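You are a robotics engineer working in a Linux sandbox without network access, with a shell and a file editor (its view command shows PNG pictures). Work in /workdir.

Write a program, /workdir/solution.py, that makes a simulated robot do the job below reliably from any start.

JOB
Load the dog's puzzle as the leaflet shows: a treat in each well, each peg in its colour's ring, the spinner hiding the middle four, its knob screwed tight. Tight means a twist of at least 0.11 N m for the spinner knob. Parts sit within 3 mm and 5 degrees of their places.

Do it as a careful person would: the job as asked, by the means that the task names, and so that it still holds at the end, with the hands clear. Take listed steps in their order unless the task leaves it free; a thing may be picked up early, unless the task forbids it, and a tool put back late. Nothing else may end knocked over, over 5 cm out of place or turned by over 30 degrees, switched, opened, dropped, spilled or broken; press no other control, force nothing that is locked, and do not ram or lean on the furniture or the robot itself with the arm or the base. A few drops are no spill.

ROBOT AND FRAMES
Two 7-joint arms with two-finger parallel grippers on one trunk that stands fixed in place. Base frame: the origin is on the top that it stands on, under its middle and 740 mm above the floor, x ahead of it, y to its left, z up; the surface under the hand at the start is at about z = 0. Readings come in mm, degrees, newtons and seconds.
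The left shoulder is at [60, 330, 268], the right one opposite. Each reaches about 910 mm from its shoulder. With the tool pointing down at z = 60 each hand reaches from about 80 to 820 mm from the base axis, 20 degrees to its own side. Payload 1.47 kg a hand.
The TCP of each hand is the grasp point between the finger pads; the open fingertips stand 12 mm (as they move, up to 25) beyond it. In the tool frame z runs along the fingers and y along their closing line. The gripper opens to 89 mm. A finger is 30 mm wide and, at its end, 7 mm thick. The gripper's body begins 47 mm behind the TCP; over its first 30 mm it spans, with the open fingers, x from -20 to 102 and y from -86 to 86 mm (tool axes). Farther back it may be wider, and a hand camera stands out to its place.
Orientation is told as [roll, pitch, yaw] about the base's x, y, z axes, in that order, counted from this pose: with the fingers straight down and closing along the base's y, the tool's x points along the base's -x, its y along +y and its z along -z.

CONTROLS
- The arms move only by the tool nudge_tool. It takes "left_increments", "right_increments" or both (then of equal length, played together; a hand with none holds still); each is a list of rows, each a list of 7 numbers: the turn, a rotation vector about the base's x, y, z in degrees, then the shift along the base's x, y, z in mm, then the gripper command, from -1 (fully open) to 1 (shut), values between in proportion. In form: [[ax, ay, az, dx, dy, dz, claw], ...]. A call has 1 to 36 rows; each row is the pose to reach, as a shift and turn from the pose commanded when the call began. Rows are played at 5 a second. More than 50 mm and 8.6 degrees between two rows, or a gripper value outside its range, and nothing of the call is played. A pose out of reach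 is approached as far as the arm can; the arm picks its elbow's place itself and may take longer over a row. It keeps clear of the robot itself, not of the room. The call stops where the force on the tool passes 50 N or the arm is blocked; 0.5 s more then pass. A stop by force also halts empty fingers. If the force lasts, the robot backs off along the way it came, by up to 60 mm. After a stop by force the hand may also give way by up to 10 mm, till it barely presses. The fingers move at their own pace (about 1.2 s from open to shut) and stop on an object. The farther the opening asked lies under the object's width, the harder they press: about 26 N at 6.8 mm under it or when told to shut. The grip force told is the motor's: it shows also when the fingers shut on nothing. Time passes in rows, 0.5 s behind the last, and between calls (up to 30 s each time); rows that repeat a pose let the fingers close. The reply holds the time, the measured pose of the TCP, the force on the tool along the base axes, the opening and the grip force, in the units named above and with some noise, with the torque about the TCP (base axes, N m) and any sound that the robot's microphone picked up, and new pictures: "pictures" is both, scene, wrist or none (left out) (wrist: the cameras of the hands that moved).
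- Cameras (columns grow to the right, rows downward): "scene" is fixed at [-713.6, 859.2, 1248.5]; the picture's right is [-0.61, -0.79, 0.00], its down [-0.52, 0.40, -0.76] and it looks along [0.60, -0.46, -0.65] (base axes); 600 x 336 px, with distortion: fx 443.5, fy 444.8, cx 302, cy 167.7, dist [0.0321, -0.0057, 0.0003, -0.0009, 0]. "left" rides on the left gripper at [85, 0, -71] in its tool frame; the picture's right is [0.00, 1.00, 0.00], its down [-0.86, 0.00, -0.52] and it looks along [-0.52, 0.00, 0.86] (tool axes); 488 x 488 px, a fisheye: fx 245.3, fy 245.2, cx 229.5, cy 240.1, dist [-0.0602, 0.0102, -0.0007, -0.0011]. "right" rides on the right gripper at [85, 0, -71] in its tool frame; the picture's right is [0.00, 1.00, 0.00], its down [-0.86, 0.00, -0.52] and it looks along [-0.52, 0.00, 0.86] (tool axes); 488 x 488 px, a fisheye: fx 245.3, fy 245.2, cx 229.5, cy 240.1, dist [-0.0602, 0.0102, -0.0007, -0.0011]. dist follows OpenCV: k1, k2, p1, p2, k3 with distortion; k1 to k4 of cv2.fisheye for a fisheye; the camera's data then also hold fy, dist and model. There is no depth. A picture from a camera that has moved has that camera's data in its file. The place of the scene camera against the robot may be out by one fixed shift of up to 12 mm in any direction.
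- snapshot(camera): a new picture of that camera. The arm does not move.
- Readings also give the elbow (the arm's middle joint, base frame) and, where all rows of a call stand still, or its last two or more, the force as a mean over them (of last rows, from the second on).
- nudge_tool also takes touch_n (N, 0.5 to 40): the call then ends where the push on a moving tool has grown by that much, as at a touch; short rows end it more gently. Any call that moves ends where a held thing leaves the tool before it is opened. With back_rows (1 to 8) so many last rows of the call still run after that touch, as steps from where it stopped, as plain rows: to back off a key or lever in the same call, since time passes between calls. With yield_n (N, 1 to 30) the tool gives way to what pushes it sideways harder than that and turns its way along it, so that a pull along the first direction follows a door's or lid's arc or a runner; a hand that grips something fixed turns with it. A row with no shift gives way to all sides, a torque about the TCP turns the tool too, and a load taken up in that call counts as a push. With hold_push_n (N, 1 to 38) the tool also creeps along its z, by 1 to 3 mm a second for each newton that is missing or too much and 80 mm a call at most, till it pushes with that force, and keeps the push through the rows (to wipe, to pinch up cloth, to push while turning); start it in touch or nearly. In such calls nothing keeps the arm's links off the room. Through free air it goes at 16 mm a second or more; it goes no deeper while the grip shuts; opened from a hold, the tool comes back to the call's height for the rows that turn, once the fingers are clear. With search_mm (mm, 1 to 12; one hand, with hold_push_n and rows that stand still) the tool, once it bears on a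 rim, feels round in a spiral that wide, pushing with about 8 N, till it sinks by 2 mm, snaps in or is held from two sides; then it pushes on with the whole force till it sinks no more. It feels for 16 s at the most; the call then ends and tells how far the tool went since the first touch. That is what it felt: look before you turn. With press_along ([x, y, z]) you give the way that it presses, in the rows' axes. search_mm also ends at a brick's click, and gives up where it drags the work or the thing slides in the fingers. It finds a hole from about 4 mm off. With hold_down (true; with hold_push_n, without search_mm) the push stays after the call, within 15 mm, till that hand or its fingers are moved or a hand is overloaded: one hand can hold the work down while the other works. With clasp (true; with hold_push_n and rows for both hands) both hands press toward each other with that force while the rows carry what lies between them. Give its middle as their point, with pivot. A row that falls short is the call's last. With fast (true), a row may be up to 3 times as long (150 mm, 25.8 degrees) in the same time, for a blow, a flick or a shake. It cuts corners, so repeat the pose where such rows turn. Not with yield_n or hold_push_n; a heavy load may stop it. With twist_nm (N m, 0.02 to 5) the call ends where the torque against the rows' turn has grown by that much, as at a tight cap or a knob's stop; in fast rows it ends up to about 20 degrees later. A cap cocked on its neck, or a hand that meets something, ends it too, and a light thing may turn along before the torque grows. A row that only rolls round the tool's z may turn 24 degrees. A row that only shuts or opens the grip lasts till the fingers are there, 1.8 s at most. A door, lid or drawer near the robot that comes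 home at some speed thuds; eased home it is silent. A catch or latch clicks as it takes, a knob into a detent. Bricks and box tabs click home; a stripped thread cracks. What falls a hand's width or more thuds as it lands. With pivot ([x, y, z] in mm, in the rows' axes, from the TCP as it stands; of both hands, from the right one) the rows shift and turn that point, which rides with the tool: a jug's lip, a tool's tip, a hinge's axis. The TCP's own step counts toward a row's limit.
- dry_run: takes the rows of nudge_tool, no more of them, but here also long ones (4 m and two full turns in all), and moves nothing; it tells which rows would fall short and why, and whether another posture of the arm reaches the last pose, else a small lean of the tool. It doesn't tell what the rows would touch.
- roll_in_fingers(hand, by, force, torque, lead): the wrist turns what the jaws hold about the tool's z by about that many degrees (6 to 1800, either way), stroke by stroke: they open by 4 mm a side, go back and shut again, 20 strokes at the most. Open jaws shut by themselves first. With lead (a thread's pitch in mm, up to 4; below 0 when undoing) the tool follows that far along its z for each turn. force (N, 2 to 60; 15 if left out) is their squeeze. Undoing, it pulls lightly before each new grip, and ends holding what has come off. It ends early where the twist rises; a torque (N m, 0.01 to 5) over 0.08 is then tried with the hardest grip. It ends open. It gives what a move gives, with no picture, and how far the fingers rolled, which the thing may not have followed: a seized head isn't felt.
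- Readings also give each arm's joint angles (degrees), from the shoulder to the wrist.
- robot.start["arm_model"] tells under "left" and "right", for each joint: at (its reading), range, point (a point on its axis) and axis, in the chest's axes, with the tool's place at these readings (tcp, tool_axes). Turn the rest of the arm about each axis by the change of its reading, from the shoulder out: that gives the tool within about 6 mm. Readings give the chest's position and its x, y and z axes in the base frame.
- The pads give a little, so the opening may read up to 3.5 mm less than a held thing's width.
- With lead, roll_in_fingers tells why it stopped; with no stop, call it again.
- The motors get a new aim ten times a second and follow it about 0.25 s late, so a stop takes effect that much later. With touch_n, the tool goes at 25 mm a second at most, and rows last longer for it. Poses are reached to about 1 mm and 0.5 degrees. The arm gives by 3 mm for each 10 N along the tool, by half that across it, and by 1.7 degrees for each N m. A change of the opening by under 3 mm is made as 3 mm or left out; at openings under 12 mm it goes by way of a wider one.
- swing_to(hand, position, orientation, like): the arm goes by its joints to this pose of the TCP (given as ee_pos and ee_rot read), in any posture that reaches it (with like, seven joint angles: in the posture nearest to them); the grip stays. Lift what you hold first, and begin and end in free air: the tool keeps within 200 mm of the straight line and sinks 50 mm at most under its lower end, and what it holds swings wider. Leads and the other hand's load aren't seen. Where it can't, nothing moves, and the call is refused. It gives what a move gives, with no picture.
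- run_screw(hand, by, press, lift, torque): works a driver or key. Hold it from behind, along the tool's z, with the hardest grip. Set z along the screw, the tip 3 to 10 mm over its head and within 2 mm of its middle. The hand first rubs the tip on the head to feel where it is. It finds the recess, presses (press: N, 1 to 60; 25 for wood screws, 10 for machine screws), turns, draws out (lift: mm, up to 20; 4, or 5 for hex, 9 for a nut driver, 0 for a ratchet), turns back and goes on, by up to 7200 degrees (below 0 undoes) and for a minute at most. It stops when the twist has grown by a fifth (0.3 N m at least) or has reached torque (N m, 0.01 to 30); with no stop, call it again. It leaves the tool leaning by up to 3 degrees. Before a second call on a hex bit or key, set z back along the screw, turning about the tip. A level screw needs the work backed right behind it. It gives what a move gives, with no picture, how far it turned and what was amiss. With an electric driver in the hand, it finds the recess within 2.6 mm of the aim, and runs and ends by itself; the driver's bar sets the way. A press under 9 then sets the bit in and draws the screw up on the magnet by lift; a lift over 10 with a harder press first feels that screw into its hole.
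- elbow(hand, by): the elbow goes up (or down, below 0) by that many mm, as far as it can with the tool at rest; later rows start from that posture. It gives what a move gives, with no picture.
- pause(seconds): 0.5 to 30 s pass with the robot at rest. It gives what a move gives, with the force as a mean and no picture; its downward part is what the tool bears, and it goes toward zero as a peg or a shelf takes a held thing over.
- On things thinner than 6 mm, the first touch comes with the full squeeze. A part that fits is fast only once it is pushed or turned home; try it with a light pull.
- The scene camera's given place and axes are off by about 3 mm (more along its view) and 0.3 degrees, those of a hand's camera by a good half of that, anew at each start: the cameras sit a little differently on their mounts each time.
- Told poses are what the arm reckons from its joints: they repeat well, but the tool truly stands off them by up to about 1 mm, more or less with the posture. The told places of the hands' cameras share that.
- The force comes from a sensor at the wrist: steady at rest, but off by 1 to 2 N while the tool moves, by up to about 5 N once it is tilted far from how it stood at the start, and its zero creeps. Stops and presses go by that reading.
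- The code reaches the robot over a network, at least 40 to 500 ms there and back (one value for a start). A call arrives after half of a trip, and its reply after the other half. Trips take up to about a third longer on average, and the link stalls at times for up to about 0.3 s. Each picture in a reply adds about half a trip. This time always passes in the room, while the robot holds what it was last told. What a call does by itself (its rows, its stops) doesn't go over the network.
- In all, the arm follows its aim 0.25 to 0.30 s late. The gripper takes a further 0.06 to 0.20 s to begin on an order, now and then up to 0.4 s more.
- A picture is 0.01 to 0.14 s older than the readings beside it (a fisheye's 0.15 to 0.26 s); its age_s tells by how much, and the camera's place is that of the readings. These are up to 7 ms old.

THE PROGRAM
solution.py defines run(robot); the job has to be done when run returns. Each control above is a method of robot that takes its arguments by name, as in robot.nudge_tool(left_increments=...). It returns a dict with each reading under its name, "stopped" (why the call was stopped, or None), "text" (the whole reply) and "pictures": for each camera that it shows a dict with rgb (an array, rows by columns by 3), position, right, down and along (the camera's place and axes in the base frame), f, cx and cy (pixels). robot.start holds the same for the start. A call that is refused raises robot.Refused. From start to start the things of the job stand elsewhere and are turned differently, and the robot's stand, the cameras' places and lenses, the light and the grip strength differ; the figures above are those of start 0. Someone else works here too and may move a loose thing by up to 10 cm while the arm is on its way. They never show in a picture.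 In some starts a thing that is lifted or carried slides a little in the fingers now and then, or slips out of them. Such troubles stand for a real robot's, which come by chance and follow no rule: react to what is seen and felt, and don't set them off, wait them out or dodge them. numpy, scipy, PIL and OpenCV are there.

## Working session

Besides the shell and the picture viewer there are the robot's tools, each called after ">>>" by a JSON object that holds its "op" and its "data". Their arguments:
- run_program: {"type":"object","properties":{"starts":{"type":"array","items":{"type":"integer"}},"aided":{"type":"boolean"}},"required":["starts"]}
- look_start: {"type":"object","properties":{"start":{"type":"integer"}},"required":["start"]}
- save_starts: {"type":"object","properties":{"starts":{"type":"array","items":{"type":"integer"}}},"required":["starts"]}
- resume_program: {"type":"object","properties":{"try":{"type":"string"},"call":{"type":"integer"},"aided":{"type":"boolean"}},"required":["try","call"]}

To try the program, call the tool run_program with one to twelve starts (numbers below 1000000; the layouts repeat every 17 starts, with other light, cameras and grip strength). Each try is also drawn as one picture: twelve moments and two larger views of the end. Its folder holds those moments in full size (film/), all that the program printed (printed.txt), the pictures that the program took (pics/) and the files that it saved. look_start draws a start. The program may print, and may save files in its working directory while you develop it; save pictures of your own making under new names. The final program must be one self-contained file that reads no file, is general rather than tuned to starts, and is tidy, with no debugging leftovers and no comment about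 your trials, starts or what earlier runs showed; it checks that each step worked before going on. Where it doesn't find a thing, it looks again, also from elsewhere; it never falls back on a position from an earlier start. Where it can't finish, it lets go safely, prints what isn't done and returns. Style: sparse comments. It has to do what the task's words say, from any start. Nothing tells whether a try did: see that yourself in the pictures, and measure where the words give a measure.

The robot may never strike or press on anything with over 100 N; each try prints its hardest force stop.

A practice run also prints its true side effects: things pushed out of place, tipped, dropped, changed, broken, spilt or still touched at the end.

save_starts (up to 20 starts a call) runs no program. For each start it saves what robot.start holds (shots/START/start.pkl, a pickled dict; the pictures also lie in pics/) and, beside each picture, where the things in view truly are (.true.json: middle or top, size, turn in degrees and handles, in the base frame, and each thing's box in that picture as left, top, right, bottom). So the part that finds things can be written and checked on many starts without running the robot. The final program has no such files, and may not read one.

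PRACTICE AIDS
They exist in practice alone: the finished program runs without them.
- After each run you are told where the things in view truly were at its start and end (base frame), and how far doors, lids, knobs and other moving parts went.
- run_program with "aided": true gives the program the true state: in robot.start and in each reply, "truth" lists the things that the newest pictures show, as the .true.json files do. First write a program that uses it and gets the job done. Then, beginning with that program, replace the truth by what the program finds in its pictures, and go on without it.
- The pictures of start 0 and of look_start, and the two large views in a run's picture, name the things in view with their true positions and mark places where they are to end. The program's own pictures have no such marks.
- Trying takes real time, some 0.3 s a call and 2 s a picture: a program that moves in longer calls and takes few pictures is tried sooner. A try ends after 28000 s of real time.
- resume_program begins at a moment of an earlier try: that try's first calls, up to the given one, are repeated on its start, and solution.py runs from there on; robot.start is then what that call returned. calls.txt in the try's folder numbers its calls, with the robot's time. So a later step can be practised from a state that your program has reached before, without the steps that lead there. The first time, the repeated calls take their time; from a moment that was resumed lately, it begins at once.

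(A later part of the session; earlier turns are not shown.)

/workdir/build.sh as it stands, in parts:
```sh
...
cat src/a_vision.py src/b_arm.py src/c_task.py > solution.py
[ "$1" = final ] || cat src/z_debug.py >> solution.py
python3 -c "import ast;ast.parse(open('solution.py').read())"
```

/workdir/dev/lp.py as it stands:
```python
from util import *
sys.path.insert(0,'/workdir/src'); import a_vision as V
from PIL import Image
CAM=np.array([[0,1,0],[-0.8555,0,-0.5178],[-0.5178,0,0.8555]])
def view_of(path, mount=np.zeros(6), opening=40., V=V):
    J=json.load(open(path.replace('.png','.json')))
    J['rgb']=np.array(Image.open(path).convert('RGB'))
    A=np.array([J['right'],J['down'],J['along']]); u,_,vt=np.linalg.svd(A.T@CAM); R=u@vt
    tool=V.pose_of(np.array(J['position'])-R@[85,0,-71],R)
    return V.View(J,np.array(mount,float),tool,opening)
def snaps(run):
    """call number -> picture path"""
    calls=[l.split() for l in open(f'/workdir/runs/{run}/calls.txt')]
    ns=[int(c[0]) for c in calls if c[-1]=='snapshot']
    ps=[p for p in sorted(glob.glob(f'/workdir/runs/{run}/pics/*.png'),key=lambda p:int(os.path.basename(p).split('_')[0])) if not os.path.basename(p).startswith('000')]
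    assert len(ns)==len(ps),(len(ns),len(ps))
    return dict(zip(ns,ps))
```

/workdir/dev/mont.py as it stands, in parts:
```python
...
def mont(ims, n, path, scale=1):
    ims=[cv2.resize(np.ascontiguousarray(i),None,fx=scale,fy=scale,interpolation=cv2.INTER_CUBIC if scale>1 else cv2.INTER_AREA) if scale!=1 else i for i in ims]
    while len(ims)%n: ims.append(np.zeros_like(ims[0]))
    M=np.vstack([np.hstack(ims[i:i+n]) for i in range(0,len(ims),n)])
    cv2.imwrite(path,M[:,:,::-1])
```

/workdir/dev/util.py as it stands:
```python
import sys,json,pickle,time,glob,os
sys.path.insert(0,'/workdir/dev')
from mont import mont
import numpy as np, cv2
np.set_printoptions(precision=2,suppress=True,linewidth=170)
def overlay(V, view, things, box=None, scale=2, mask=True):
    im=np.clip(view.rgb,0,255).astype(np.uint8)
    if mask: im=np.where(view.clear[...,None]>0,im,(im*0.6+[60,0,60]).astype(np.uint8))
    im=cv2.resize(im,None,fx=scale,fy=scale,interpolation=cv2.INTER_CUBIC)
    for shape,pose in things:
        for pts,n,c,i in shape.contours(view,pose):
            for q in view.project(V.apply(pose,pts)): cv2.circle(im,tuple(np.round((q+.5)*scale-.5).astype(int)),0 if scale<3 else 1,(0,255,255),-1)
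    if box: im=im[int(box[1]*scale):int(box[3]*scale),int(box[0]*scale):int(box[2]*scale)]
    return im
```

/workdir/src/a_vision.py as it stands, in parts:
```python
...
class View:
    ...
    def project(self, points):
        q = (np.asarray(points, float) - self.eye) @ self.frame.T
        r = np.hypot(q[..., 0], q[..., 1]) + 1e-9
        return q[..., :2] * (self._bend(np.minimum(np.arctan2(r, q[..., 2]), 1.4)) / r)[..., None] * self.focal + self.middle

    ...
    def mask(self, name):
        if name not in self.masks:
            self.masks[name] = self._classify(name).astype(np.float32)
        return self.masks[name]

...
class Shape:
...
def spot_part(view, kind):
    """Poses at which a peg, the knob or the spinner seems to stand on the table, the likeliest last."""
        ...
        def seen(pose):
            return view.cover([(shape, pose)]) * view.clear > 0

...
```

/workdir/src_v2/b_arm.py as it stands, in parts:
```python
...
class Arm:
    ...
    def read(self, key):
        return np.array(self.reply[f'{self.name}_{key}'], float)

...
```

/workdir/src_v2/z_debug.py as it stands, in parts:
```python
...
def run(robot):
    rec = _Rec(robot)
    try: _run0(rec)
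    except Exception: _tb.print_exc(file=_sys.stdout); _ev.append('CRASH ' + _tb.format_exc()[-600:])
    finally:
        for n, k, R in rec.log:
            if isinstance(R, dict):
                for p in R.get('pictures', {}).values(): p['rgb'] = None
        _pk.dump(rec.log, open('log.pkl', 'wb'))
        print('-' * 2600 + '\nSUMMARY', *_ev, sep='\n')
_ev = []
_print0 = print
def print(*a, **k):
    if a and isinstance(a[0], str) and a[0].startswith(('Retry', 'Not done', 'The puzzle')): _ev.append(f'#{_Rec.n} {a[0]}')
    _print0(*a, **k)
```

>>> {"op": "run_program", "data": {"starts": [16,17,18,19,20,21,22,23,24,25,26,27]}}

```text
start 16: the program ran to its end; ended at 562 s after 291 calls; force stops 0; side effects: none; picture: runs/010_start16/film.png
truly, at the start (base frame, mm): dog puzzle board middle [280.0, 40.0, 39.0], turned 82.0 degrees; dog treat middle [257.0, 456.0, 12.0], turned -113.0 degrees; dog treat middle [232.0, 407.0, 12.0], turned -113.0 degrees; dog treat middle [213.0, 352.0, 12.0], turned -113.0 degrees; dog treat middle [186.0, 299.0, 12.0], turned -113.0 degrees; dog treat middle [310.0, 431.0, 12.0], turned -113.0 degrees; dog treat middle [285.0, 382.0, 12.0], turned -113.0 degrees; dog treat middle [266.0, 330.0, 12.0], turned -113.0 degrees; dog treat middle [241.0, 278.0, 12.0], turned -113.0 degrees; puzzle peg middle [419.0, -420.0, 26.0], turned -78.0 degrees; puzzle peg middle [491.0, -23.0, 26.0], turned -146.0 degrees; puzzle peg middle [461.0, -130.0, 26.0], turned 121.0 degrees; puzzle peg middle [344.0, -392.0, 26.0], turned 40.0 degrees; clover spinner middle [502.0, 360.0, 14.0], turned 120.0 degrees; spinner knob middle [361.0, -287.0, 10.0], turned 151.0 degrees; leaflet middle [656.0, 16.0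, 133.0], turned -95.0 degrees
truly, at the end (base frame, mm): dog puzzle board middle [280.0, 40.0, 39.0], turned 82.0 degrees; dog treat middle [244.0, 160.0, 16.0], turned 173.0 degrees; dog treat middle [347.0, 144.0, 16.0], turned 156.0 degrees; puzzle peg middle [212.0, -64.0, 52.0], turned 86.0 degrees; puzzle peg middle [244.0, 160.0, 52.0], turned 38.0 degrees; puzzle peg middle [316.0, -79.0, 52.0], turned 70.0 degrees; puzzle peg middle [347.0, 144.0, 52.0], turned 111.0 degrees; clover spinner middle [280.0, 40.0, 50.0], turned 82.0 degrees; spinner knob middle [280.0, 40.0, 75.0], turned -74.0 degrees; treat tin middle [249.0, 366.0, 5.0], turned -113.0 degrees; can of pet food middle [705.0, -505.0, 55.0], turned -115.0 degrees
------------------------------------------------------------------------------------------------------------------------------------------------------------------------------------------------------------------------------------------------------------------------------------------------------------------------------------------------------------------------------------------------------------------------------------------------------------------------------------------------------------------------------------------------------------------------------------------------------------------------------------------------------------------------------------------------------------------------------------------------------------------------------------------------------------------------------------------------------------------------------------------------------------------------------------------------------------------------------------------------------------------------------------------------------------------------------------------------------------------------------------------------------------------------------------------------------------------------------------------------------------------------------------------------------------------------------------------------------------------------------------------------------------------------------------------------------------------------------------------------------------------------------------------------------------------------------------------------------------------------------------------------------------------------------------------------------------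----------------------------------------------------------------------------------------------------------------------------------------------------------------------------------------------------------------------------------------------------------------------------------------------------------------------------------------------------------------------------------------------------------------------------------------------------------------------------------------------------------------------------------------------------------------------------------------------------------------------------------------------------------------------------------------------------------------------------------------------------------------------------------------------------------------------------------------------------
SUMMARY
#291 The puzzle is loaded.

start 17: the program ran to its end; ended at 580 s after 389 calls; force stops 0; side effects: none; picture: runs/010_start17/film.png
truly, at the start (base frame, mm): dog puzzle board middle [252.0, 41.0, 39.0], turned -49.0 degrees; dog treat middle [284.0, 495.0, 12.0], turned -109.0 degrees; dog treat middle [262.0, 444.0, 12.0], turned -109.0 degrees; dog treat middle [247.0, 389.0, 12.0], turned -109.0 degrees; dog treat middle [224.0, 334.0, 12.0], turned -109.0 degrees; dog treat middle [338.0, 474.0, 12.0], turned -109.0 degrees; dog treat middle [317.0, 424.0, 12.0], turned -109.0 degrees; dog treat middle [301.0, 371.0, 12.0], turned -109.0 degrees; dog treat middle [280.0, 316.0, 12.0], turned -109.0 degrees; puzzle peg middle [464.0, -251.0, 26.0], turned 29.0 degrees; puzzle peg middle [452.0, -402.0, 26.0], turned 115.0 degrees; puzzle peg middle [484.0, -85.0, 26.0], turned -34.0 degrees; puzzle peg middle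 [278.0, -251.0, 26.0], turned 19.0 degrees; clover spinner middle [599.0, 268.0, 14.0], turned -105.0 degrees; spinner knob middle [113.0, -229.0, 10.0], turned 98.0 degrees; leaflet middle [651.0, -55.0, 133.0], turned -84.0 degrees
truly, at the end (base frame, mm): dog puzzle board middle [252.0, 41.0, 39.0], turned -49.0 degrees; dog treat middle [262.0, 444.0, 12.0], turned -109.0 degrees; dog treat middle [247.0, 389.0, 12.0], turned -109.0 degrees; dog treat middle [224.0, 334.0, 12.0], turned -109.0 degrees; dog treat middle [280.0, 316.0, 12.0], turned -109.0 degrees; puzzle peg middle [464.0, -251.0, 26.0], turned 29.0 degrees; puzzle peg middle [452.0, -402.0, 26.0], turned 115.0 degrees; puzzle peg middle [484.0, -85.0, 26.0], turned -34.0 degrees; puzzle peg middle [278.0, -251.0, 26.0], turned 19.0 degrees; clover spinner middle [252.0, 41.0, 50.0], turned -139.0 degrees; spinner knob middle [113.0, -229.0, 10.0], turned 98.0 degrees; treat tin middle [281.0, 406.0, 5.0], turned -109.0 degrees; can of pet food middle [705.0, -505.0, 55.0], turned -115.0 degrees
----------------------------------------------------------------------------------------------------------------------------------------------------------------------------------------------------------------------------------------------------------------------------------------------------------------------------------------------------------------------------------------------------------------------------------------------------------------------------------------------------------------------------------------------------------------------------------------------------------------------------------------------------------------------------------------------------------------------------------------------------------------------------------------------------------------------------------------------------------------------------------------------------------------------------------------------------------------------------------------------------------------------------------------------------------------------------------------------------------------------------------------------------------------------------------------------------------------------------------------------------------------------------------------------------------------------------------------------------------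-----------------------------------------------------------------------------------------------------------------------------------------------------------------------------------------------------------------------------------------------------------------------------------------------------------------------------------------------------------------------------------------------------------------------------------------------------------------------------------------------------------------------------------------------------------------------------------------------------------------------------------------------------------------------------------------------------------------------------------------------------------------------------
SUMMARY
#164 Retrying: not found
#196 Retrying: not found
#228 Retrying: not found
#260 Retrying: not found
#292 Retrying: not found
#324 Retrying: not found
#356 Retrying: not found
#388 Retrying: not found
#389 Not done: the knob, the turn of the spinner, a treat in a corner well, a treat in a corner well, a treat in a corner well, a treat in a corner well, the blue peg, the green peg, the yellow peg, the red peg, the turn of the spinner

start 18: the program ran to its end; ended at 541 s after 292 calls; force stops 0; side effects: none; picture: runs/010_start18/film.png
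truly, at the start (base frame, mm): dog puzzle board middle [268.0, -50.0, 39.0], turned -104.0 degrees; dog treat middle [178.0, 405.0, 12.0], turned -88.0 degrees; dog treat middle [176.0, 350.0, 12.0], turned -88.0 degrees; dog treat middle [182.0, 292.0, 12.0], turned -88.0 degrees; dog treat middle [180.0, 232.0, 12.0], turned -88.0 degrees; dog treat middle [236.0, 405.0, 12.0], turned -88.0 degrees; dog treat middle [234.0, 350.0, 12.0], turned -88.0 degrees; dog treat middle [239.0, 295.0, 12.0], turned -88.0 degrees; dog treat middle [239.0, 237.0, 12.0], turned -88.0 degrees; puzzle peg middle [213.0, -304.0, 26.0], turned -113.0 degrees; puzzle peg middle [481.0, 39.0, 26.0], turned -64.0 degrees; puzzle peg middle [482.0, -107.0, 26.0], turned -99.0 degrees; puzzle peg middle [471.0, -217.0, 26.0], turned -150.0 degrees; clover spinner middle [407.0, 369.0, 14.0], turned -166.0 degrees; spinner knob middle [339.0, -306.0, 10.0], turned 97.0 degrees; leaflet middle [634.0, -15.0, 133.0], turned -90.0 degrees
truly, at the end (base frame, mm): dog puzzle board middle [268.0, -50.0, 39.0], turned -104.0 degrees; dog treat middle [347.0, 46.0, 16.0], turned 148.0 degrees; dog treat middle [246.0, 72.0, 16.0], turned -90.0 degrees; puzzle peg middle [347.0, 47.0, 52.0], turned 56.0 degrees; puzzle peg middle [291.0, -172.0, 52.0], turned 110.0 degrees; puzzle peg middle [247.0, 73.0, 52.0], turned 149.0 degrees; puzzle peg middle [190.0, -146.0, 52.0], turned 108.0 degrees; clover spinner middle [269.0, -50.0, 50.0], turned 166.0 degrees; spinner knob middle [268.0, -50.0, 75.0], turned 161.0 degrees; treat tin middle [208.0, 320.0, 5.0], turned -88.0 degrees; can of pet food middle [655.0, -555.0, 55.0], turned -115.0 degrees; dog lead middle [645.0, 476.0, 11.0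], turned -75.0 degrees; can of pet food middle [685.0, -445.0, 55.0], turned -80.0 degrees
----------------------------------------------------------------------------------------------------------------------------------------------------------------------------------------------------------------------------------------------------------------------------------------------------------------------------------------------------------------------------------------------------------------------------------------------------------------------------------------------------------------------------------------------------------------------------------------------------------------------------------------------------------------------------------------------------------------------------------------------------------------------------------------------------------------------------------------------------------------------------------------------------------------------------------------------------------------------------------------------------------------------------------------------------------------------------------------------------------------------------------------------------------------------------------------------------------------------------------------------------------------------------------------------------------------------------------------------------------------------------------------------------------------------------------------------------------------------------------------------------------------------------------------------------------------------------------------------------------------------------------------------------------------------------------------------------------------------------------------------------------------------------------------------------------------------------------------------------------------------------------------------------------------------------------------------------------------------------------------------------------------------------------------------------------------------------------------------------------------------------------------------------------------------------------------------------------------------------------------------------------------------------------------------------------------------------------------------------------------------------------------------------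------------------------------------------------------------------------------------------------------------------------------------------------------------
SUMMARY
#292 The puzzle is loaded.

start 19: the program ran to its end; ended at 515 s after 282 calls; force stops 0; side effects: none; picture: runs/010_start19/film.png
truly, at the start (base frame, mm): dog puzzle board middle [234.0, -97.0, 39.0], turned 15.0 degrees; dog treat middle [202.0, 306.0, 12.0], turned -82.0 degrees; dog treat middle [205.0, 251.0, 12.0], turned -82.0 degrees; dog treat middle [217.0, 194.0, 12.0], turned -82.0 degrees; dog treat middle [221.0, 135.0, 12.0], turned -82.0 degrees; dog treat middle [259.0, 312.0, 12.0], turned -82.0 degrees; dog treat middle [263.0, 257.0, 12.0], turned -82.0 degrees; dog treat middle [273.0, 203.0, 12.0], turned -82.0 degrees; dog treat middle [279.0, 145.0, 12.0], turned -82.0 degrees; puzzle peg middle [533.0, -415.0, 26.0], turned 173.0 degrees; puzzle peg middle [267.0, -352.0, 26.0], turned -4.0 degrees; puzzle peg middle [450.0, -321.0, 26.0], turned 91.0 degrees; puzzle peg middle [487.0, -192.0, 26.0], turned -50.0 degrees; clover spinner middle [464.0, 210.0, 14.0], turned -131.0 degrees; spinner knob middle [199.0, -305.0, 10.0], turned 91.0 degrees; leaflet middle [686.0, -109.0, 133.0], turned -89.0 degrees
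truly, at the end (base frame, mm): dog puzzle board middle [268.0, -145.0, 39.0], turned 12.0 degrees; dog treat middle [202.0, 306.0, 12.0], turned -82.0 degrees; dog treat middle [205.0, 251.0, 12.0], turned -82.0 degrees; dog treat middle [217.0, 194.0, 12.0], turned -82.0 degrees; dog treat middle [259.0, 312.0, 12.0], turned -82.0 degrees; puzzle peg middle [533.0, -415.0, 26.0], turned 173.0 degrees; puzzle peg middle [267.0, -352.0, 26.0], turned -4.0 degrees; puzzle peg middle [450.0, -321.0, 26.0], turned 91.0 degrees; puzzle peg middle [487.0, -192.0, 26.0], turned -50.0 degrees; clover spinner middle [267.0, -145.0, 50.0], turned -168.0 degrees; spinner knob middle [199.0, -305.0, 10.0], turned 91.0 degrees; treat tin middle [240.0, 225.0, 5.0], turned -82.0 degrees; dog lead middle [695.0, 376.0, 11.0], turned -75.0 degrees; fruit hopper middle [260.0, 825.0, 23.0], turned -90.0 degrees
-----------------------------------------------------------------------------------------------------------------------------------------------------------------------------------------------------------------------------------------------------------------------------------------------------------------------------------------------------------------------------------------------------------------------------------------------------------------------------------------------------------------------------------------------------------------------------------------------------------------------------------------------------------------------------------------------------------------------------------------------------------------------------------------------------------------------------------------------------------------------------------------------------------------------------------------------------------------------------------------------------------------------------------------------------------------------------------------------------------------------------------------------------------------------------------------------------------------------------------------------------------------------------------------------------------------------------------------------------------------------------------------------------------------------------------------------------------------------------------------------------------------------------------------------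---------------------------------------------------------------------------------------------------------------------------------------------------------------------------------------------------------------------------------------------------------------------------------------------------------------------------------------------------------------------------------------------------------------------------------------------------------------------------------------------------------------------------------------
SUMMARY
#111 Retrying: not where it was
#134 Retrying: not where it was
#157 Retrying: not where it was
#180 Retrying: not where it was
#203 Retrying: not where it was
#234 Retrying: not found
#258 Retrying: not where it was
#281 Retrying: not where it was
#282 Not done: the knob, the turn of the spinner, a treat in a corner well, a treat in a corner well, a treat in a corner well, a treat in a corner well, the blue peg, the green peg, the yellow peg, the red peg, the turn of the spinner

start 20: the program ran to its end; ended at 651 s after 293 calls; force stops 0; side effects: none; picture: runs/010_start20/film.png
truly, at the start (base frame, mm): dog puzzle board middle [270.0, -77.0, 39.0], turned 16.0 degrees; dog treat middle [294.0, 360.0, 12.0], turned -92.0 degrees; dog treat middle [288.0, 305.0, 12.0], turned -92.0 degrees; dog treat middle [289.0, 247.0, 12.0], turned -92.0 degrees; dog treat middle [283.0, 188.0, 12.0], turned -92.0 degrees; dog treat middle [352.0, 356.0, 12.0], turned -92.0 degrees; dog treat middle [346.0, 301.0, 12.0], turned -92.0 degrees; dog treat middle [347.0, 245.0, 12.0], turned -92.0 degrees; dog treat middle [342.0, 187.0, 12.0], turned -92.0 degrees; puzzle peg middle [450.0, -262.0, 26.0], turned 14.0 degrees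; puzzle peg middle [526.0, -256.0, 26.0], turned 127.0 degrees; puzzle peg middle [363.0, -270.0, 26.0], turned 96.0 degrees; puzzle peg middle [225.0, -348.0, 26.0], turned 124.0 degrees; clover spinner middle [487.0, 225.0, 14.0], turned -169.0 degrees; spinner knob middle [465.0, -328.0, 10.0], turned -70.0 degrees; treat tin middle [317.0, 273.0, 5.0], turned -92.0 degrees
truly, at the end (base frame, mm): dog puzzle board middle [270.0, -77.0, 39.0], turned 16.0 degrees; dog treat middle [176.0, -158.0, 16.0], turned -134.0 degrees; dog treat middle [393.0, -96.0, 16.0], turned -105.0 degrees; dog treat middle [148.0, -56.0, 16.0], turned 10.0 degrees; dog treat middle [365.0, 3.0, 16.0], turned -74.0 degrees; puzzle peg middle [147.0, -57.0, 52.0], turned -143.0 degrees; puzzle peg middle [364.0, 4.0, 52.0], turned -85.0 degrees; puzzle peg middle [176.0, -158.0, 52.0], turned 1.0 degrees; puzzle peg middle [393.0, -96.0, 52.0], turned -80.0 degrees; clover spinner middle [270.0, -77.0, 50.0], turned 106.0 degrees; spinner knob middle [270.0, -77.0, 75.0], turned -12.0 degrees; treat tin middle [317.0, 273.0, 5.0], turned -92.0 degrees; dog lead middle [695.0, 426.0, 11.0], turned -75.0 degrees
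------------------------------------------------------------------------------------------------------------------------------------------------------------------------------------------------------------------------------------------------------------------------------------------------------------------------------------------------------------------------------------------------------------------------------------------------------------------------------------------------------------------------------------------------------------------------------------------------------------------------------------------------------------------------------------------------------------------------------------------------------------------------------------------------------------------------------------------------------------------------------------------------------------------------------------------------------------------------------------------------------------------------------------------------------------------------------------------------------------------------------------------------------------------------------------------------------------------------------------------------------------------------------------------------------------------------------------------------------------------------------------------------------------------------------------------------------------------------------------------------------------------------------------------------------------------------------------------------------------------------------------------------------------------------------------------------------------------------------------------------------------------------------------------------------------------------------------------------------------------------------------------------------------------------------------------------------------------------------------------------------------------------------------------------------------------------------------------------------------------------------------------------------------------------------------------------------------------------------------------------------------------------------------------------------------------------------------------------------------------------------------------------------------------------------------------------------------------------------------------------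----------------------------------------------------------------
SUMMARY
#293 The puzzle is loaded.

start 21: the program ran to its end; ended at 601 s after 298 calls; force stops 0; side effects: none; picture: runs/010_start21/film.png
truly, at the start (base frame, mm): dog puzzle board middle [337.0, -26.0, 39.0], turned 171.0 degrees; dog treat middle [256.0, 381.0, 12.0], turned -84.0 degrees; dog treat middle [258.0, 326.0, 12.0], turned -84.0 degrees; dog treat middle [267.0, 268.0, 12.0], turned -84.0 degrees; dog treat middle [270.0, 209.0, 12.0], turned -84.0 degrees; dog treat middle [314.0, 385.0, 12.0], turned -84.0 degrees; dog treat middle [316.0, 330.0, 12.0], turned -84.0 degrees; dog treat middle [325.0, 275.0, 12.0], turned -84.0 degrees; dog treat middle [328.0, 217.0, 12.0], turned -84.0 degrees; puzzle peg middle [544.0, -378.0, 26.0], turned -70.0 degrees; puzzle peg middle [323.0, -206.0, 26.0], turned 96.0 degrees; puzzle peg middle [211.0, -295.0, 26.0], turned 80.0 degrees; puzzle peg middle [451.0, -285.0, 26.0], turned -73.0 degrees; clover spinner middle [495.0, 288.0, 14.0], turned -132.0 degrees; spinner knob middle [321.0, -405.0, 10.0], turned 19.0 degrees; treat tin middle [292.0, 298.0, 5.0], turned -84.0 degrees
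truly, at the end (base frame, mm): dog puzzle board middle [337.0, -26.0, 39.0], turned 171.0 degrees; dog treat middle [234.0, 44.0, 16.0], turned -110.0 degrees; dog treat middle [218.0, -59.0, 16.0], turned 69.0 degrees; puzzle peg middle [440.0, -96.0, 52.0], turned 98.0 degrees; puzzle peg middle [217.0, -59.0, 52.0], turned -29.0 degrees; puzzle peg middle [457.0, 7.0, 52.0], turned -118.0 degrees; puzzle peg middle [235.0, 44.0, 52.0], turned 125.0 degrees; clover spinner middle [337.0, -27.0, 50.0], turned 171.0 degrees; spinner knob middle [337.0, -26.0, 75.0], turned 60.0 degrees; treat tin middle [292.0, 298.0, 5.0], turned -84.0 degrees; dog lead middle [695.0, 426.0, 11.0], turned -75.0 degrees
--------------------------------------------------------------------------------------------------------------------------------------------------------------------------------------------------------------------------------------------------------------------------------------------------------------------------------------------------------------------------------------------------------------------------------------------------------------------------------------------------------------------------------------------------------------------------------------------------------------------------------------------------------------------------------------------------------------------------------------------------------------------------------------------------------------------------------------------------------------------------------------------------------------------------------------------------------------------------------------------------------------------------------------------------------------------------------------------------------------------------------------------------------------------------------------------------------------------------------------------------------------------------------------------------------------------------------------------------------------------------------------------------------------------------------------------------------------------------------------------------------------------------------------------------------------------------------------------------------------------------------------------------------------------------------------------------------------------------------------------------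--------------------------------------------------------------------------------------------------------------------------------------------------------------------------------------------------------------------------------------------------------------------------------------------------------------------------------------------------------------------------------------------------------------------------------------------------------------------------------------------------------------------------------------------------------------------------------------------------------------------------------------------------------------------------------------------------------------------------------------------------------------------------------------------------------------
SUMMARY
#298 The puzzle is loaded.

start 22: the program ran to its end; ended at 601 s after 294 calls; force stops 0; side effects: none; picture: runs/010_start22/film.png
truly, at the start (base frame, mm): dog puzzle board middle [331.0, 81.0, 39.0], turned -5.0 degrees; dog treat middle [216.0, 467.0, 12.0], turned -77.0 degrees; dog treat middle [224.0, 412.0, 12.0], turned -77.0 degrees; dog treat middle [241.0, 357.0, 12.0], turned -77.0 degrees; dog treat middle [251.0, 298.0, 12.0], turned -77.0 degrees; dog treat middle [273.0, 478.0, 12.0], turned -77.0 degrees; dog treat middle [282.0, 424.0, 12.0], turned -77.0 degrees; dog treat middle [297.0, 370.0, 12.0], turned -77.0 degrees; dog treat middle [308.0, 313.0, 12.0], turned -77.0 degrees; puzzle peg middle [400.0, -355.0, 26.0], turned 53.0 degrees; puzzle peg middle [425.0, -122.0, 26.0], turned 133.0 degrees; puzzle peg middle [338.0, -100.0, 26.0], turned -146.0 degrees; puzzle peg middle [313.0, -298.0, 26.0], turned -120.0 degrees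; clover spinner middle [472.0, 392.0, 14.0], turned 132.0 degrees; spinner knob middle [527.0, -154.0, 10.0], turned 127.0 degrees; treat tin middle [262.0, 389.0, 5.0], turned -77.0 degrees
truly, at the end (base frame, mm): dog puzzle board middle [331.0, 81.0, 39.0], turned -5.0 degrees; dog treat middle [448.0, 124.0, 16.0], turned 104.0 degrees; dog treat middle [440.0, 20.0, 16.0], turned -17.0 degrees; dog treat middle [215.0, 40.0, 16.0], turned -76.0 degrees; dog treat middle [224.0, 142.0, 16.0], turned -88.0 degrees; puzzle peg middle [223.0, 142.0, 52.0], turned -92.0 degrees; puzzle peg middle [449.0, 124.0, 52.0], turned -52.0 degrees; puzzle peg middle [214.0, 39.0, 52.0], turned 92.0 degrees; puzzle peg middle [440.0, 20.0, 52.0], turned -115.0 degrees; clover spinner middle [331.0, 81.0, 50.0], turned -5.0 degrees; spinner knob middle [331.0, 81.0, 75.0], turned 145.0 degrees; treat tin middle [262.0, 389.0, 5.0], turned -77.0 degrees; can of pet food middle [705.0, -505.0, 55.0], turned -115.0 degrees
-------------------------------------------------------------------------------------------------------------------------------------------------------------------------------------------------------------------------------------------------------------------------------------------------------------------------------------------------------------------------------------------------------------------------------------------------------------------------------------------------------------------------------------------------------------------------------------------------------------------------------------------------------------------------------------------------------------------------------------------------------------------------------------------------------------------------------------------------------------------------------------------------------------------------------------------------------------------------------------------------------------------------------------------------------------------------------------------------------------------------------------------------------------------------------------------------------------------------------------------------------------------------------------------------------------------------------------------------------------------------------------------------------------------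---------------------------------------------------------------------------------------------------------------------------------------------------------------------------------------------------------------------------------------------------------------------------------------------------------------------------------------------------------------------------------------------------------------------------------------------------------------------------------------------------------------------------------------------------------------------------------------------------------------------------------------------------------------------------------------------------------------------------------------------------------------------------------------------------------------------------------------------------------------------------------------------------------------------------------------------------------------------------------------------------------------------------------------------------------------------------------------------------------------------------------------------
SUMMARY
#294 The puzzle is loaded.

start 23: the program ran to its end; ended at 566 s after 297 calls; force stops 0; side effects: none; picture: runs/010_start23/film.png
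truly, at the start (base frame, mm): dog puzzle board middle [269.0, 19.0, 39.0], turned 80.0 degrees; dog treat middle [251.0, 483.0, 12.0], turned -105.0 degrees; dog treat middle [233.0, 430.0, 12.0], turned -105.0 degrees; dog treat middle [222.0, 374.0, 12.0], turned -105.0 degrees; dog treat middle [204.0, 317.0, 12.0], turned -105.0 degrees; dog treat middle [306.0, 466.0, 12.0], turned -105.0 degrees; dog treat middle [289.0, 414.0, 12.0], turned -105.0 degrees; dog treat middle [278.0, 360.0, 12.0], turned -105.0 degrees; dog treat middle [261.0, 304.0, 12.0], turned -105.0 degrees; puzzle peg middle [319.0, -372.0, 26.0], turned 144.0 degrees; puzzle peg middle [529.0, -209.0, 26.0], turned 116.0 degrees; puzzle peg middle [365.0, -229.0, 26.0], turned 111.0 degrees; puzzle peg middle [465.0, -79.0, 26.0], turned 95.0 degrees; clover spinner middle [468.0, 369.0, 14.0], turned 69.0 degrees; spinner knob middle [389.0, -316.0, 10.0], turned -171.0 degrees; treat tin middle [256.0, 393.0, 5.0], turned -105.0 degrees
truly, at the end (base frame, mm): dog puzzle board middle [269.0, 19.0, 39.0], turned 80.0 degrees; dog treat middle [300.0, -101.0, 16.0], turned -57.0 degrees; dog treat middle [239.0, 139.0, 16.0], turned -154.0 degrees; puzzle peg middle [198.0, -83.0, 52.0], turned -56.0 degrees; puzzle peg middle [239.0, 139.0, 52.0], turned -40.0 degrees; puzzle peg middle [300.0, -102.0, 52.0], turned 67.0 degrees; puzzle peg middle [341.0, 121.0, 52.0], turned 83.0 degrees; clover spinner middle [270.0, 18.0, 50.0], turned -10.0 degrees; spinner knob middle [269.0, 19.0, 75.0], turned -93.0 degrees; treat tin middle [256.0, 393.0, 5.0], turned -105.0 degrees; can of pet food middle [705.0, -505.0, 55.0], turned -115.0 degrees
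------------------------------------------------------------------------------------------------------------------------------------------------------------------------------------------------------------------------------------------------------------------------------------------------------------------------------------------------------------------------------------------------------------------------------------------------------------------------------------------------------------------------------------------------------------------------------------------------------------------------------------------------------------------------------------------------------------------------------------------------------------------------------------------------------------------------------------------------------------------------------------------------------------------------------------------------------------------------------------------------------------------------------------------------------------------------------------------------------------------------------------------------------------------------------------------------------------------------------------------------------------------------------------------------------------------------------------------------------------------------------------------------------------------------------------------------------------------------------------------------------------------------------------------------------------------------------------------------------------------------------------------------------------------------------------------------------------------------------------------------------------------------------------------------------------------------------------------------------------------------------------------------------------------------------------------------------------------------------------------------------------------------------------------------------------------------------------------------------------------------------------------------------------------------------------------------------------------------------------------------------------------------------------------------------------------------------------------------------------------------------------------------------------------------------------------------------------------------------------------------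--------------------------------
SUMMARY
#140 Retrying: not where it was
#297 The puzzle is loaded.

start 24: the program ran to its end; ended at 526 s after 293 calls; force stops 0; side effects: none; picture: runs/010_start24/film.png
truly, at the start (base frame, mm): dog puzzle board middle [364.0, -245.0, 39.0], turned -20.0 degrees; dog treat middle [248.0, 157.0, 12.0], turned -119.0 degrees; dog treat middle [218.0, 111.0, 12.0], turned -119.0 degrees; dog treat middle [193.0, 59.0, 12.0], turned -119.0 degrees; dog treat middle [160.0, 9.0, 12.0], turned -119.0 degrees; dog treat middle [298.0, 127.0, 12.0], turned -119.0 degrees; dog treat middle [268.0, 81.0, 12.0], turned -119.0 degrees; dog treat middle [243.0, 31.0, 12.0], turned -119.0 degrees; dog treat middle [212.0, -18.0, 12.0], turned -119.0 degrees; puzzle peg middle [480.0, -439.0, 26.0], turned -158.0 degrees; puzzle peg middle [131.0, -565.0, 26.0], turned -4.0 degrees; puzzle peg middle [329.0, -462.0, 26.0], turned -98.0 degrees; puzzle peg middle [241.0, -522.0, 26.0], turned -138.0 degrees; clover spinner middle [515.0, 71.0, 14.0], turned -133.0 degrees; spinner knob middle [231.0, -591.0, 10.0], turned -150.0 degrees; treat tin middle [230.0, 69.0, 5.0], turned -119.0 degrees
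truly, at the end (base frame, mm): dog puzzle board middle [364.0, -245.0, 39.0], turned -20.0 degrees; dog treat middle [275.0, -158.0, 16.0], turned 72.0 degrees; dog treat middle [488.0, -234.0, 16.0], turned -161.0 degrees; dog treat middle [454.0, -331.0, 16.0], turned -37.0 degrees; dog treat middle [407.0, -225.0, 16.0], turned 157.0 degrees; dog treat middle [240.0, -256.0, 16.0], turned -60.0 degrees; dog treat middle [345.0, -203.0, 16.0], turned 90.0 degrees; dog treat middle [322.0, -265.0, 16.0], turned -33.0 degrees; dog treat middle [384.0, -287.0, 16.0], turned -78.0 degrees; puzzle peg middle [276.0, -159.0, 52.0], turned -55.0 degrees; puzzle peg middle [488.0, -235.0, 52.0], turned -37.0 degrees; puzzle peg middle [241.0, -256.0, 52.0], turned 162.0 degrees; puzzle peg middle [453.0, -332.0, 52.0], turned 38.0 degrees; clover spinner middle [364.0, -245.0, 50.0], turned -110.0 degrees; spinner knob middle [364.0, -245.0, 75.0], turned 13.0 degrees; fruit hopper middle [260.0, 675.0, 23.0], turned -90.0 degrees
----------------------------------------------------------------------------------------------------------------------------------------------------------------------------------------------------------------------------------------------------------------------------------------------------------------------------------------------------------------------------------------------------------------------------------------------------------------------------------------------------------------------------------------------------------------------------------------------------------------------------------------------------------------------------------------------------------------------------------------------------------------------------------------------------------------------------------------------------------------------------------------------------------------------------------------------------------------------------------------------------------------------------------------------------------------------------------------------------------------------------------------------------------------------------------------------------------------------------------------------------------------------------------------------------------------------------------------------------------------------------------------------------------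------------------------------------------------------------------------------------------------------------------------------------------------------------------------------------------------------------------------------------------------------------------------------------------------------------------------------------------------------------------------------------------------------------------------------------------------------------------------------------------------------------------------------------------------------------------------------------------------------------------------------------------------------------------------------------------------------------------------------------------------------------------------------------------------------------------------------------------------------------------------------------------------------------------------------------------------------------------------------------------------------------------------------------------------------------------------------------------------------------------------------------------------------
SUMMARY
#293 The puzzle is loaded.

start 25: the program ran to its end; ended at 554 s after 292 calls; force stops 0; side effects: none; picture: runs/010_start25/film.png
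truly, at the start (base frame, mm): dog puzzle board middle [352.0, 10.0, 39.0], turned -170.0 degrees; dog treat middle [301.0, 479.0, 12.0], turned -123.0 degrees; dog treat middle [267.0, 434.0, 12.0], turned -123.0 degrees; dog treat middle [239.0, 384.0, 12.0], turned -123.0 degrees; dog treat middle [204.0, 336.0, 12.0], turned -123.0 degrees; dog treat middle [348.0, 446.0, 12.0], turned -123.0 degrees; dog treat middle [316.0, 401.0, 12.0], turned -123.0 degrees; dog treat middle [288.0, 353.0, 12.0], turned -123.0 degrees; dog treat middle [254.0, 306.0, 12.0], turned -123.0 degrees; puzzle peg middle [361.0, -342.0, 26.0], turned -42.0 degrees; puzzle peg middle [239.0, -167.0, 26.0], turned -55.0 degrees; puzzle peg middle [308.0, -250.0, 26.0], turned 14.0 degrees; puzzle peg middle [381.0, -211.0, 26.0], turned -72.0 degrees; clover spinner middle [494.0, 305.0, 14.0], turned 6.0 degrees; spinner knob middle [168.0, -225.0, 10.0], turned 66.0 degrees; treat tin middle [277.0, 392.0, 5.0], turned -123.0 degrees
truly, at the end (base frame, mm): dog puzzle board middle [352.0, 10.0, 39.0], turned -170.0 degrees; dog treat middle [250.0, -61.0, 16.0], turned -141.0 degrees; dog treat middle [454.0, 81.0, 16.0], turned 84.0 degrees; puzzle peg middle [473.0, -22.0, 52.0], turned 139.0 degrees; puzzle peg middle [249.0, -60.0, 52.0], turned 158.0 degrees; puzzle peg middle [454.0, 81.0, 52.0], turned 43.0 degrees; puzzle peg middle [232.0, 42.0, 52.0], turned 79.0 degrees; clover spinner middle [351.0, 10.0, 50.0], turned -80.0 degrees; spinner knob middle [352.0, 10.0, 75.0], turned 158.0 degrees; treat tin middle [277.0, 392.0, 5.0], turned -123.0 degrees; can of pet food middle [705.0, -505.0, 55.0], turned -115.0 degrees
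------------------------------------------------------------------------------------------------------------------------------------------------------------------------------------------------------------------------------------------------------------------------------------------------------------------------------------------------------------------------------------------------------------------------------------------------------------------------------------------------------------------------------------------------------------------------------------------------------------------------------------------------------------------------------------------------------------------------------------------------------------------------------------------------------------------------------------------------------------------------------------------------------------------------------------------------------------------------------------------------------------------------------------------------------------------------------------------------------------------------------------------------------------------------------------------------------------------------------------------------------------------------------------------------------------------------------------------------------------------------------------------------------------------------------------------------------------------------------------------------------------------------------------------------------------------------------------------------------------------------------------------------------------------------------------------------------------------------------------------------------------------------------------------------------------------------------------------------------------------------------------------------------------------------------------------------------------------------------------------------------------------------------------------------------------------------------------------------------------------------------------------------------------------------------------------------------------------------------------------------------------------------------------------------------------------------------------------------------------------------------------------------------------------------------------------------------------------------------------------------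----------------------------------------------------------------
SUMMARY
#292 The puzzle is loaded.

start 26: the program ran to its end; ended at 578 s after 311 calls; force stops 0; side effects: none; picture: runs/010_start26/film.png
truly, at the start (base frame, mm): dog puzzle board middle [333.0, -16.0, 39.0], turned -95.0 degrees; dog treat middle [317.0, 446.0, 12.0], turned -115.0 degrees; dog treat middle [290.0, 397.0, 12.0], turned -115.0 degrees; dog treat middle [270.0, 343.0, 12.0], turned -115.0 degrees; dog treat middle [241.0, 291.0, 12.0], turned -115.0 degrees; dog treat middle [369.0, 420.0, 12.0], turned -115.0 degrees; dog treat middle [343.0, 371.0, 12.0], turned -115.0 degrees; dog treat middle [322.0, 320.0, 12.0], turned -115.0 degrees; dog treat middle [295.0, 268.0, 12.0], turned -115.0 degrees; puzzle peg middle [422.0, -257.0, 26.0], turned -172.0 degrees; puzzle peg middle [252.0, -238.0, 26.0], turned 44.0 degrees; puzzle peg middle [320.0, -406.0, 26.0], turned -54.0 degrees; puzzle peg middle [504.0, -160.0, 26.0], turned -132.0 degrees; clover spinner middle [536.0, 376.0, 14.0], turned 177.0 degrees; spinner knob middle [528.0, -296.0, 10.0], turned 5.0 degrees; leaflet middle [666.0, -43.0, 133.0], turned -88.0 degrees
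truly, at the end (base frame, mm): dog puzzle board middle [333.0, -16.0, 39.0], turned -95.0 degrees; dog treat middle [396.0, 91.0, 16.0], turned 138.0 degrees; dog treat middle [292.0, 102.0, 16.0], turned -26.0 degrees; puzzle peg middle [396.0, 92.0, 52.0], turned -63.0 degrees; puzzle peg middle [375.0, -132.0, 52.0], turned 139.0 degrees; puzzle peg middle [292.0, 102.0, 52.0], turned -126.0 degrees; puzzle peg middle [271.0, -123.0, 52.0], turned 132.0 degrees; clover spinner middle [334.0, -16.0, 50.0], turned 85.0 degrees; spinner knob middle [333.0, -16.0, 75.0], turned 62.0 degrees; treat tin middle [306.0, 357.0, 5.0], turned -115.0 degrees; dog lead middle [695.0, 476.0, 11.0], turned -75.0 degrees; can of pet food middle [705.0, -555.0, 55.0], turned -115.0 degrees
------------------------------------------------------------------------------------------------------------------------------------------------------------------------------------------------------------------------------------------------------------------------------------------------------------------------------------------------------------------------------------------------------------------------------------------------------------------------------------------------------------------------------------------------------------------------------------------------------------------------------------------------------------------------------------------------------------------------------------------------------------------------------------------------------------------------------------------------------------------------------------------------------------------------------------------------------------------------------------------------------------------------------------------------------------------------------------------------------------------------------------------------------------------------------------------------------------------------------------------------------------------------------------------------------------------------------------------------------------------------------------------------------------------------------------------------------------------------------------------------------------------------------------------------------------------------------------------------------------------------------------------------------------------------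---------------------------------------------------------------------------------------------------------------------------------------------------------------------------------------------------------------------------------------------------------------------------------------------------------------------------------------------------------------------------------------------------------------------------------------------------------------------------------------------------------------------------------------------------------------------------------------------------------------------------------------------------------------------------------------------------------------------------------------------------------------------------------------------------------------------------------------------------------
SUMMARY
#80 Retrying: not where it was
#311 The puzzle is loaded.

start 27: the program ran to its end; ended at 537 s after 297 calls; force stops 0; side effects: none; picture: runs/010_start27/film.png
truly, at the start (base frame, mm): dog puzzle board middle [340.0, 35.0, 39.0], turned -90.0 degrees; dog treat middle [288.0, 420.0, 12.0], turned -88.0 degrees; dog treat middle [286.0, 364.0, 12.0], turned -88.0 degrees; dog treat middle [292.0, 307.0, 12.0], turned -88.0 degrees; dog treat middle [290.0, 247.0, 12.0], turned -88.0 degrees; dog treat middle [346.0, 420.0, 12.0], turned -88.0 degrees; dog treat middle [345.0, 365.0, 12.0], turned -88.0 degrees; dog treat middle [349.0, 309.0, 12.0], turned -88.0 degrees; dog treat middle [349.0, 251.0, 12.0], turned -88.0 degrees; puzzle peg middle [133.0, -84.0, 26.0], turned 169.0 degrees; puzzle peg middle [152.0, 0.0, 26.0], turned -46.0 degrees; puzzle peg middle [328.0, -184.0, 26.0], turned -9.0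 degrees; puzzle peg middle [507.0, 55.0, 26.0], turned -38.0 degrees; clover spinner middle [510.0, 316.0, 14.0], turned -85.0 degrees; spinner knob middle [511.0, -97.0, 10.0], turned 38.0 degrees; leaflet middle [674.0, -78.0, 133.0], turned -89.0 degrees
truly, at the end (base frame, mm): dog puzzle board middle [340.0, 35.0, 39.0], turned -90.0 degrees; puzzle peg middle [393.0, 148.0, 52.0], turned 1.0 degrees; puzzle peg middle [391.0, -78.0, 52.0], turned 138.0 degrees; puzzle peg middle [288.0, 148.0, 52.0], turned -125.0 degrees; puzzle peg middle [288.0, -78.0, 52.0], turned -68.0 degrees; clover spinner middle [340.0, 35.0, 50.0], turned -90.0 degrees; spinner knob middle [340.0, 35.0, 75.0], turned 73.0 degrees; treat tin middle [318.0, 335.0, 5.0], turned -88.0 degrees; can of pet food middle [705.0, -505.0, 55.0], turned -115.0 degrees
------------------------------------------------------------------------------------------------------------------------------------------------------------------------------------------------------------------------------------------------------------------------------------------------------------------------------------------------------------------------------------------------------------------------------------------------------------------------------------------------------------------------------------------------------------------------------------------------------------------------------------------------------------------------------------------------------------------------------------------------------------------------------------------------------------------------------------------------------------------------------------------------------------------------------------------------------------------------------------------------------------------------------------------------------------------------------------------------------------------------------------------------------------------------------------------------------------------------------------------------------------------------------------------------------------------------------------------------------------------------------------------------------------------------------------------------------------------------------------------------------------------------------------------------------------------------------------------------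----------------------------------------------------------------------------------------------------------------------------------------------------------------------------------------------------------------------------------------------------------------------------------------------------------------------------------------------------------------------------------------------------------------------------------------------------------------------------------------------------------------------------------------------------------------------------------------------------------------------------------------------------------------------------------------------------------------------------------------------------------------------------------------------------------------------------------------------------------------------------------------------------------------------------------------------------------------
SUMMARY
#297 The puzzle is loaded.
```

```bash
cd /workdir; python3 - <<'E'
p='src/z_debug.py'; s=open(p).read()
s=s.replace("print('-' * 2600 + '\\nSUMMARY', *_ev, sep='\\n')","_print0(*_ev, sep='\\n'); _log.close()")
s=s.replace("    _print0(*a, **k)","    k.pop('file', None); _print0(*a, **k, file=_log)")
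s=s.replace("_ev = []","_ev = []\n_log = open('log.txt', 'w')").replace("_tb.print_exc(file=_sys.stdout)","_tb.print_exc(file=_log)")
open(p,'w').write(s)
E
grep -n -B8 "^Retrying" runs/010_start19/printed.txt | head -30 | cut -c1-200; cd dev; cat > t22.py <<'E'
from lp import *
import sys
run=sys.argv[1]; P=np.array(list(map(float,sys.argv[2:5])))
S=snaps(run); ims=[]; seen=[]
for n,p in S.items():
    v=view_of(p,opening=56); px=v.project(P[None])[0]
    if not (0<px[0]<488 and 0<px[1]<488) or v.clear[int(px[1]),int(px[0])]<.5: continue
    if any(np.linalg.norm(v.eye-e)<40 for e in seen): continue
    seen.append(v.eye)
    f=V.spot_part(v,'knob')
    x,y=np.clip(px.astype(int),60,428)
    im=np.array(Image.open(p).convert('RGB'))[y-60:y+60,x-60:x+60]
    m=(v.mask('dark')*255).astype(np.uint8)[y-60:y+60,x-60:x+60]
    im=cv2.resize(np.vstack([im,np.dstack([m]*3)]),None,fx=1.6,fy=1.6)
    cv2.putText(im,f'#{n} {np.linalg.norm(v.eye-P):.0f} {len(f)}',(4,18),0,.5,(255,255,0),1); ims.append(im)
mont(ims[:14],7,sys.argv[5],1)
E
python3 t22.py 010_start17 113 -229 10 /tmp/a.png; python3 t22.py 010_start19 199 -305 10 /tmp/b.png
```

```text
114-   fit refine board [ 268.5  -146.5    -0.18] yaw 12.2 lean 0.0 d[-5.29  3.12 -0.18] m1.00
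115-   fit <genexpr> spinner [ 268.32 -146.17   35.18] yaw 11.4 lean 0.1 d[-0.19  0.35 -0.82] m0.91
116-   fit <genexpr> spinner [ 268.54 -146.55   39.41] yaw 32.6 lean 0.0 d[ 0.02 -0.03  3.41] m0.10
117-   fit <genexpr> spinner [ 268.45 -146.51   37.47] yaw 34.9 lean 0.0 d[-0.06  0.01  1.47] m0.07
118-   fit <genexpr> spinner [ 268.51 -146.52   36.  ] yaw 57.2 lean 0.0 d[0. 0. 0.] m0.00
119-   fit <genexpr> spinner [ 268.54 -146.46   36.46] yaw 79.2 lean 0.1 d[0.03 0.06 0.46] m0.12
120-   fit <genexpr> spinner [ 268.34 -146.16   35.16] yaw 101.5 lean 0.1 d[-0.18  0.36 -0.84] m0.92
121-#110 t194.7 l travel<approach<pick<bring<put_knob  p[198.7, -306.0, 145.7] r[0.0, 0.2, 64.8] F[0.0, 0.0, -0.1] T0.0 w56.7/0.1 J3=-3.3 
122:Retrying: not where it was
--
136-#125 t223.1 r travel<park<use<survey<pick  p[319.6, -450.3, 260.1] r[0.1, 0.0, -44.9] F[-0.4, 0.0, -0.1] T0.0 w56.7/0.2 J3=-14.0 
137-#126 t224.8 l travel<survey<pick<bring<put_knob  p[299.3, 519.9, 260.1] r[-0.2, 0.1, 58.4] F[0.2, -0.3, 0.0] T0.01 w56.7/0.1 J3=-44.9 
138-   fit refine board [ 266.56 -144.41    0.  ] yaw 12.6 lean 0.0 d[0. 0. 0.] m0.00
139-#128 t227.2 l travel<park<use<survey<pick  p[320.1, 449.5, 259.7] r[0.3, 0.2, 44.8] F[-0.1, 0.0, 0.0] T0.0 w56.7/0.0 J3=-40.1 
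140-#129 t228.8 r travel<survey<pick<bring<put_knob  p[299.7, -520.7, 260.0] r[0.2, 0.1, -58.5] F[-0.4, 0.0, -0.2] T0.0 w56.7/0.0 J3=-19.4 
141-   fit refine board [ 266.56 -144.41    0.  ] yaw 12.6 lean 0.0 d[0. 0. 0.] m0.00
142-#131 t231.2 r travel<park<use<approach<pick  p[320.1, -449.5, 259.6] r[-0.2, 0.0, -44.6] F[-0.2, -0.1, -0.1] T-0.01 w56.7/0.1 J3=-13.7 
143-#133 t237.2 l travel<approach<pick<bring<put_knob  p[198.2, -305.4, 144.9] r[-0.1, 0.0, 63.9] F[0.0, 0.0, -0.1] T0.0 w56.7/0.1 J3=1.6 
144:Retrying: not where it was
--
158-#148 t265.9 r travel<park<use<survey<pick  p[320.2, -450.2, 260.0] r[0.1, 0.2, -44.7] F[-0.4, 0.2, -0.1] T0.0 w56.7/0.1 J3=-14.3 
159-#149 t267.6 l travel<survey<pick<bring<put_knob  p[299.7, 520.4, 260.4] r[0.1, -0.3, 58.5] F[-0.3, -0.6, -0.5] T0.0 w56.7/0.1 J3=-42.7 
160-   fit refine board [ 266.64 -144.69    0.  ] yaw 12.6 lean 0.0 d[0. 0. 0.] m0.00
161-#151 t269.8 l travel<park<use<survey<pick  p[319.7, 450.0, 259.9] r[0.1, 0.0, 44.7] F[0.2, -0.6, -0.4] T0.01 w56.7/0.1 J3=-37.9 
162-#152 t271.4 r travel<survey<pick<bring<put_knob  p[299.9, -520.0, 260.3] r[0.0, 0.0, -58.3] F[-0.4, 0.2, 0.2] T0.0 w56.7/0.1 J3=-19.4 
163-   fit refine board [ 266.64 -144.69    0.  ] yaw 12.6 lean 0.0 d[0. 0. 0.] m0.00
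164-#154 t273.8 r travel<park<use<approach<pick  p[319.7, -449.5, 260.4] r[-0.1, -0.3, -44.7] F[-0.4, -0.1, 0.1] T0.0 w56.7/0.1 J3=-13.8 
165-#156 t279.9 l travel<approach<pick<bring<put_knob  p[198.0, -306.2, 144.8] r[0.1, -0.1, 65.4] F[-0.1, -0.5, -0.5] T0.0 w56.7/0.1 J3=5.9 
166:Retrying: not where it was
--
```

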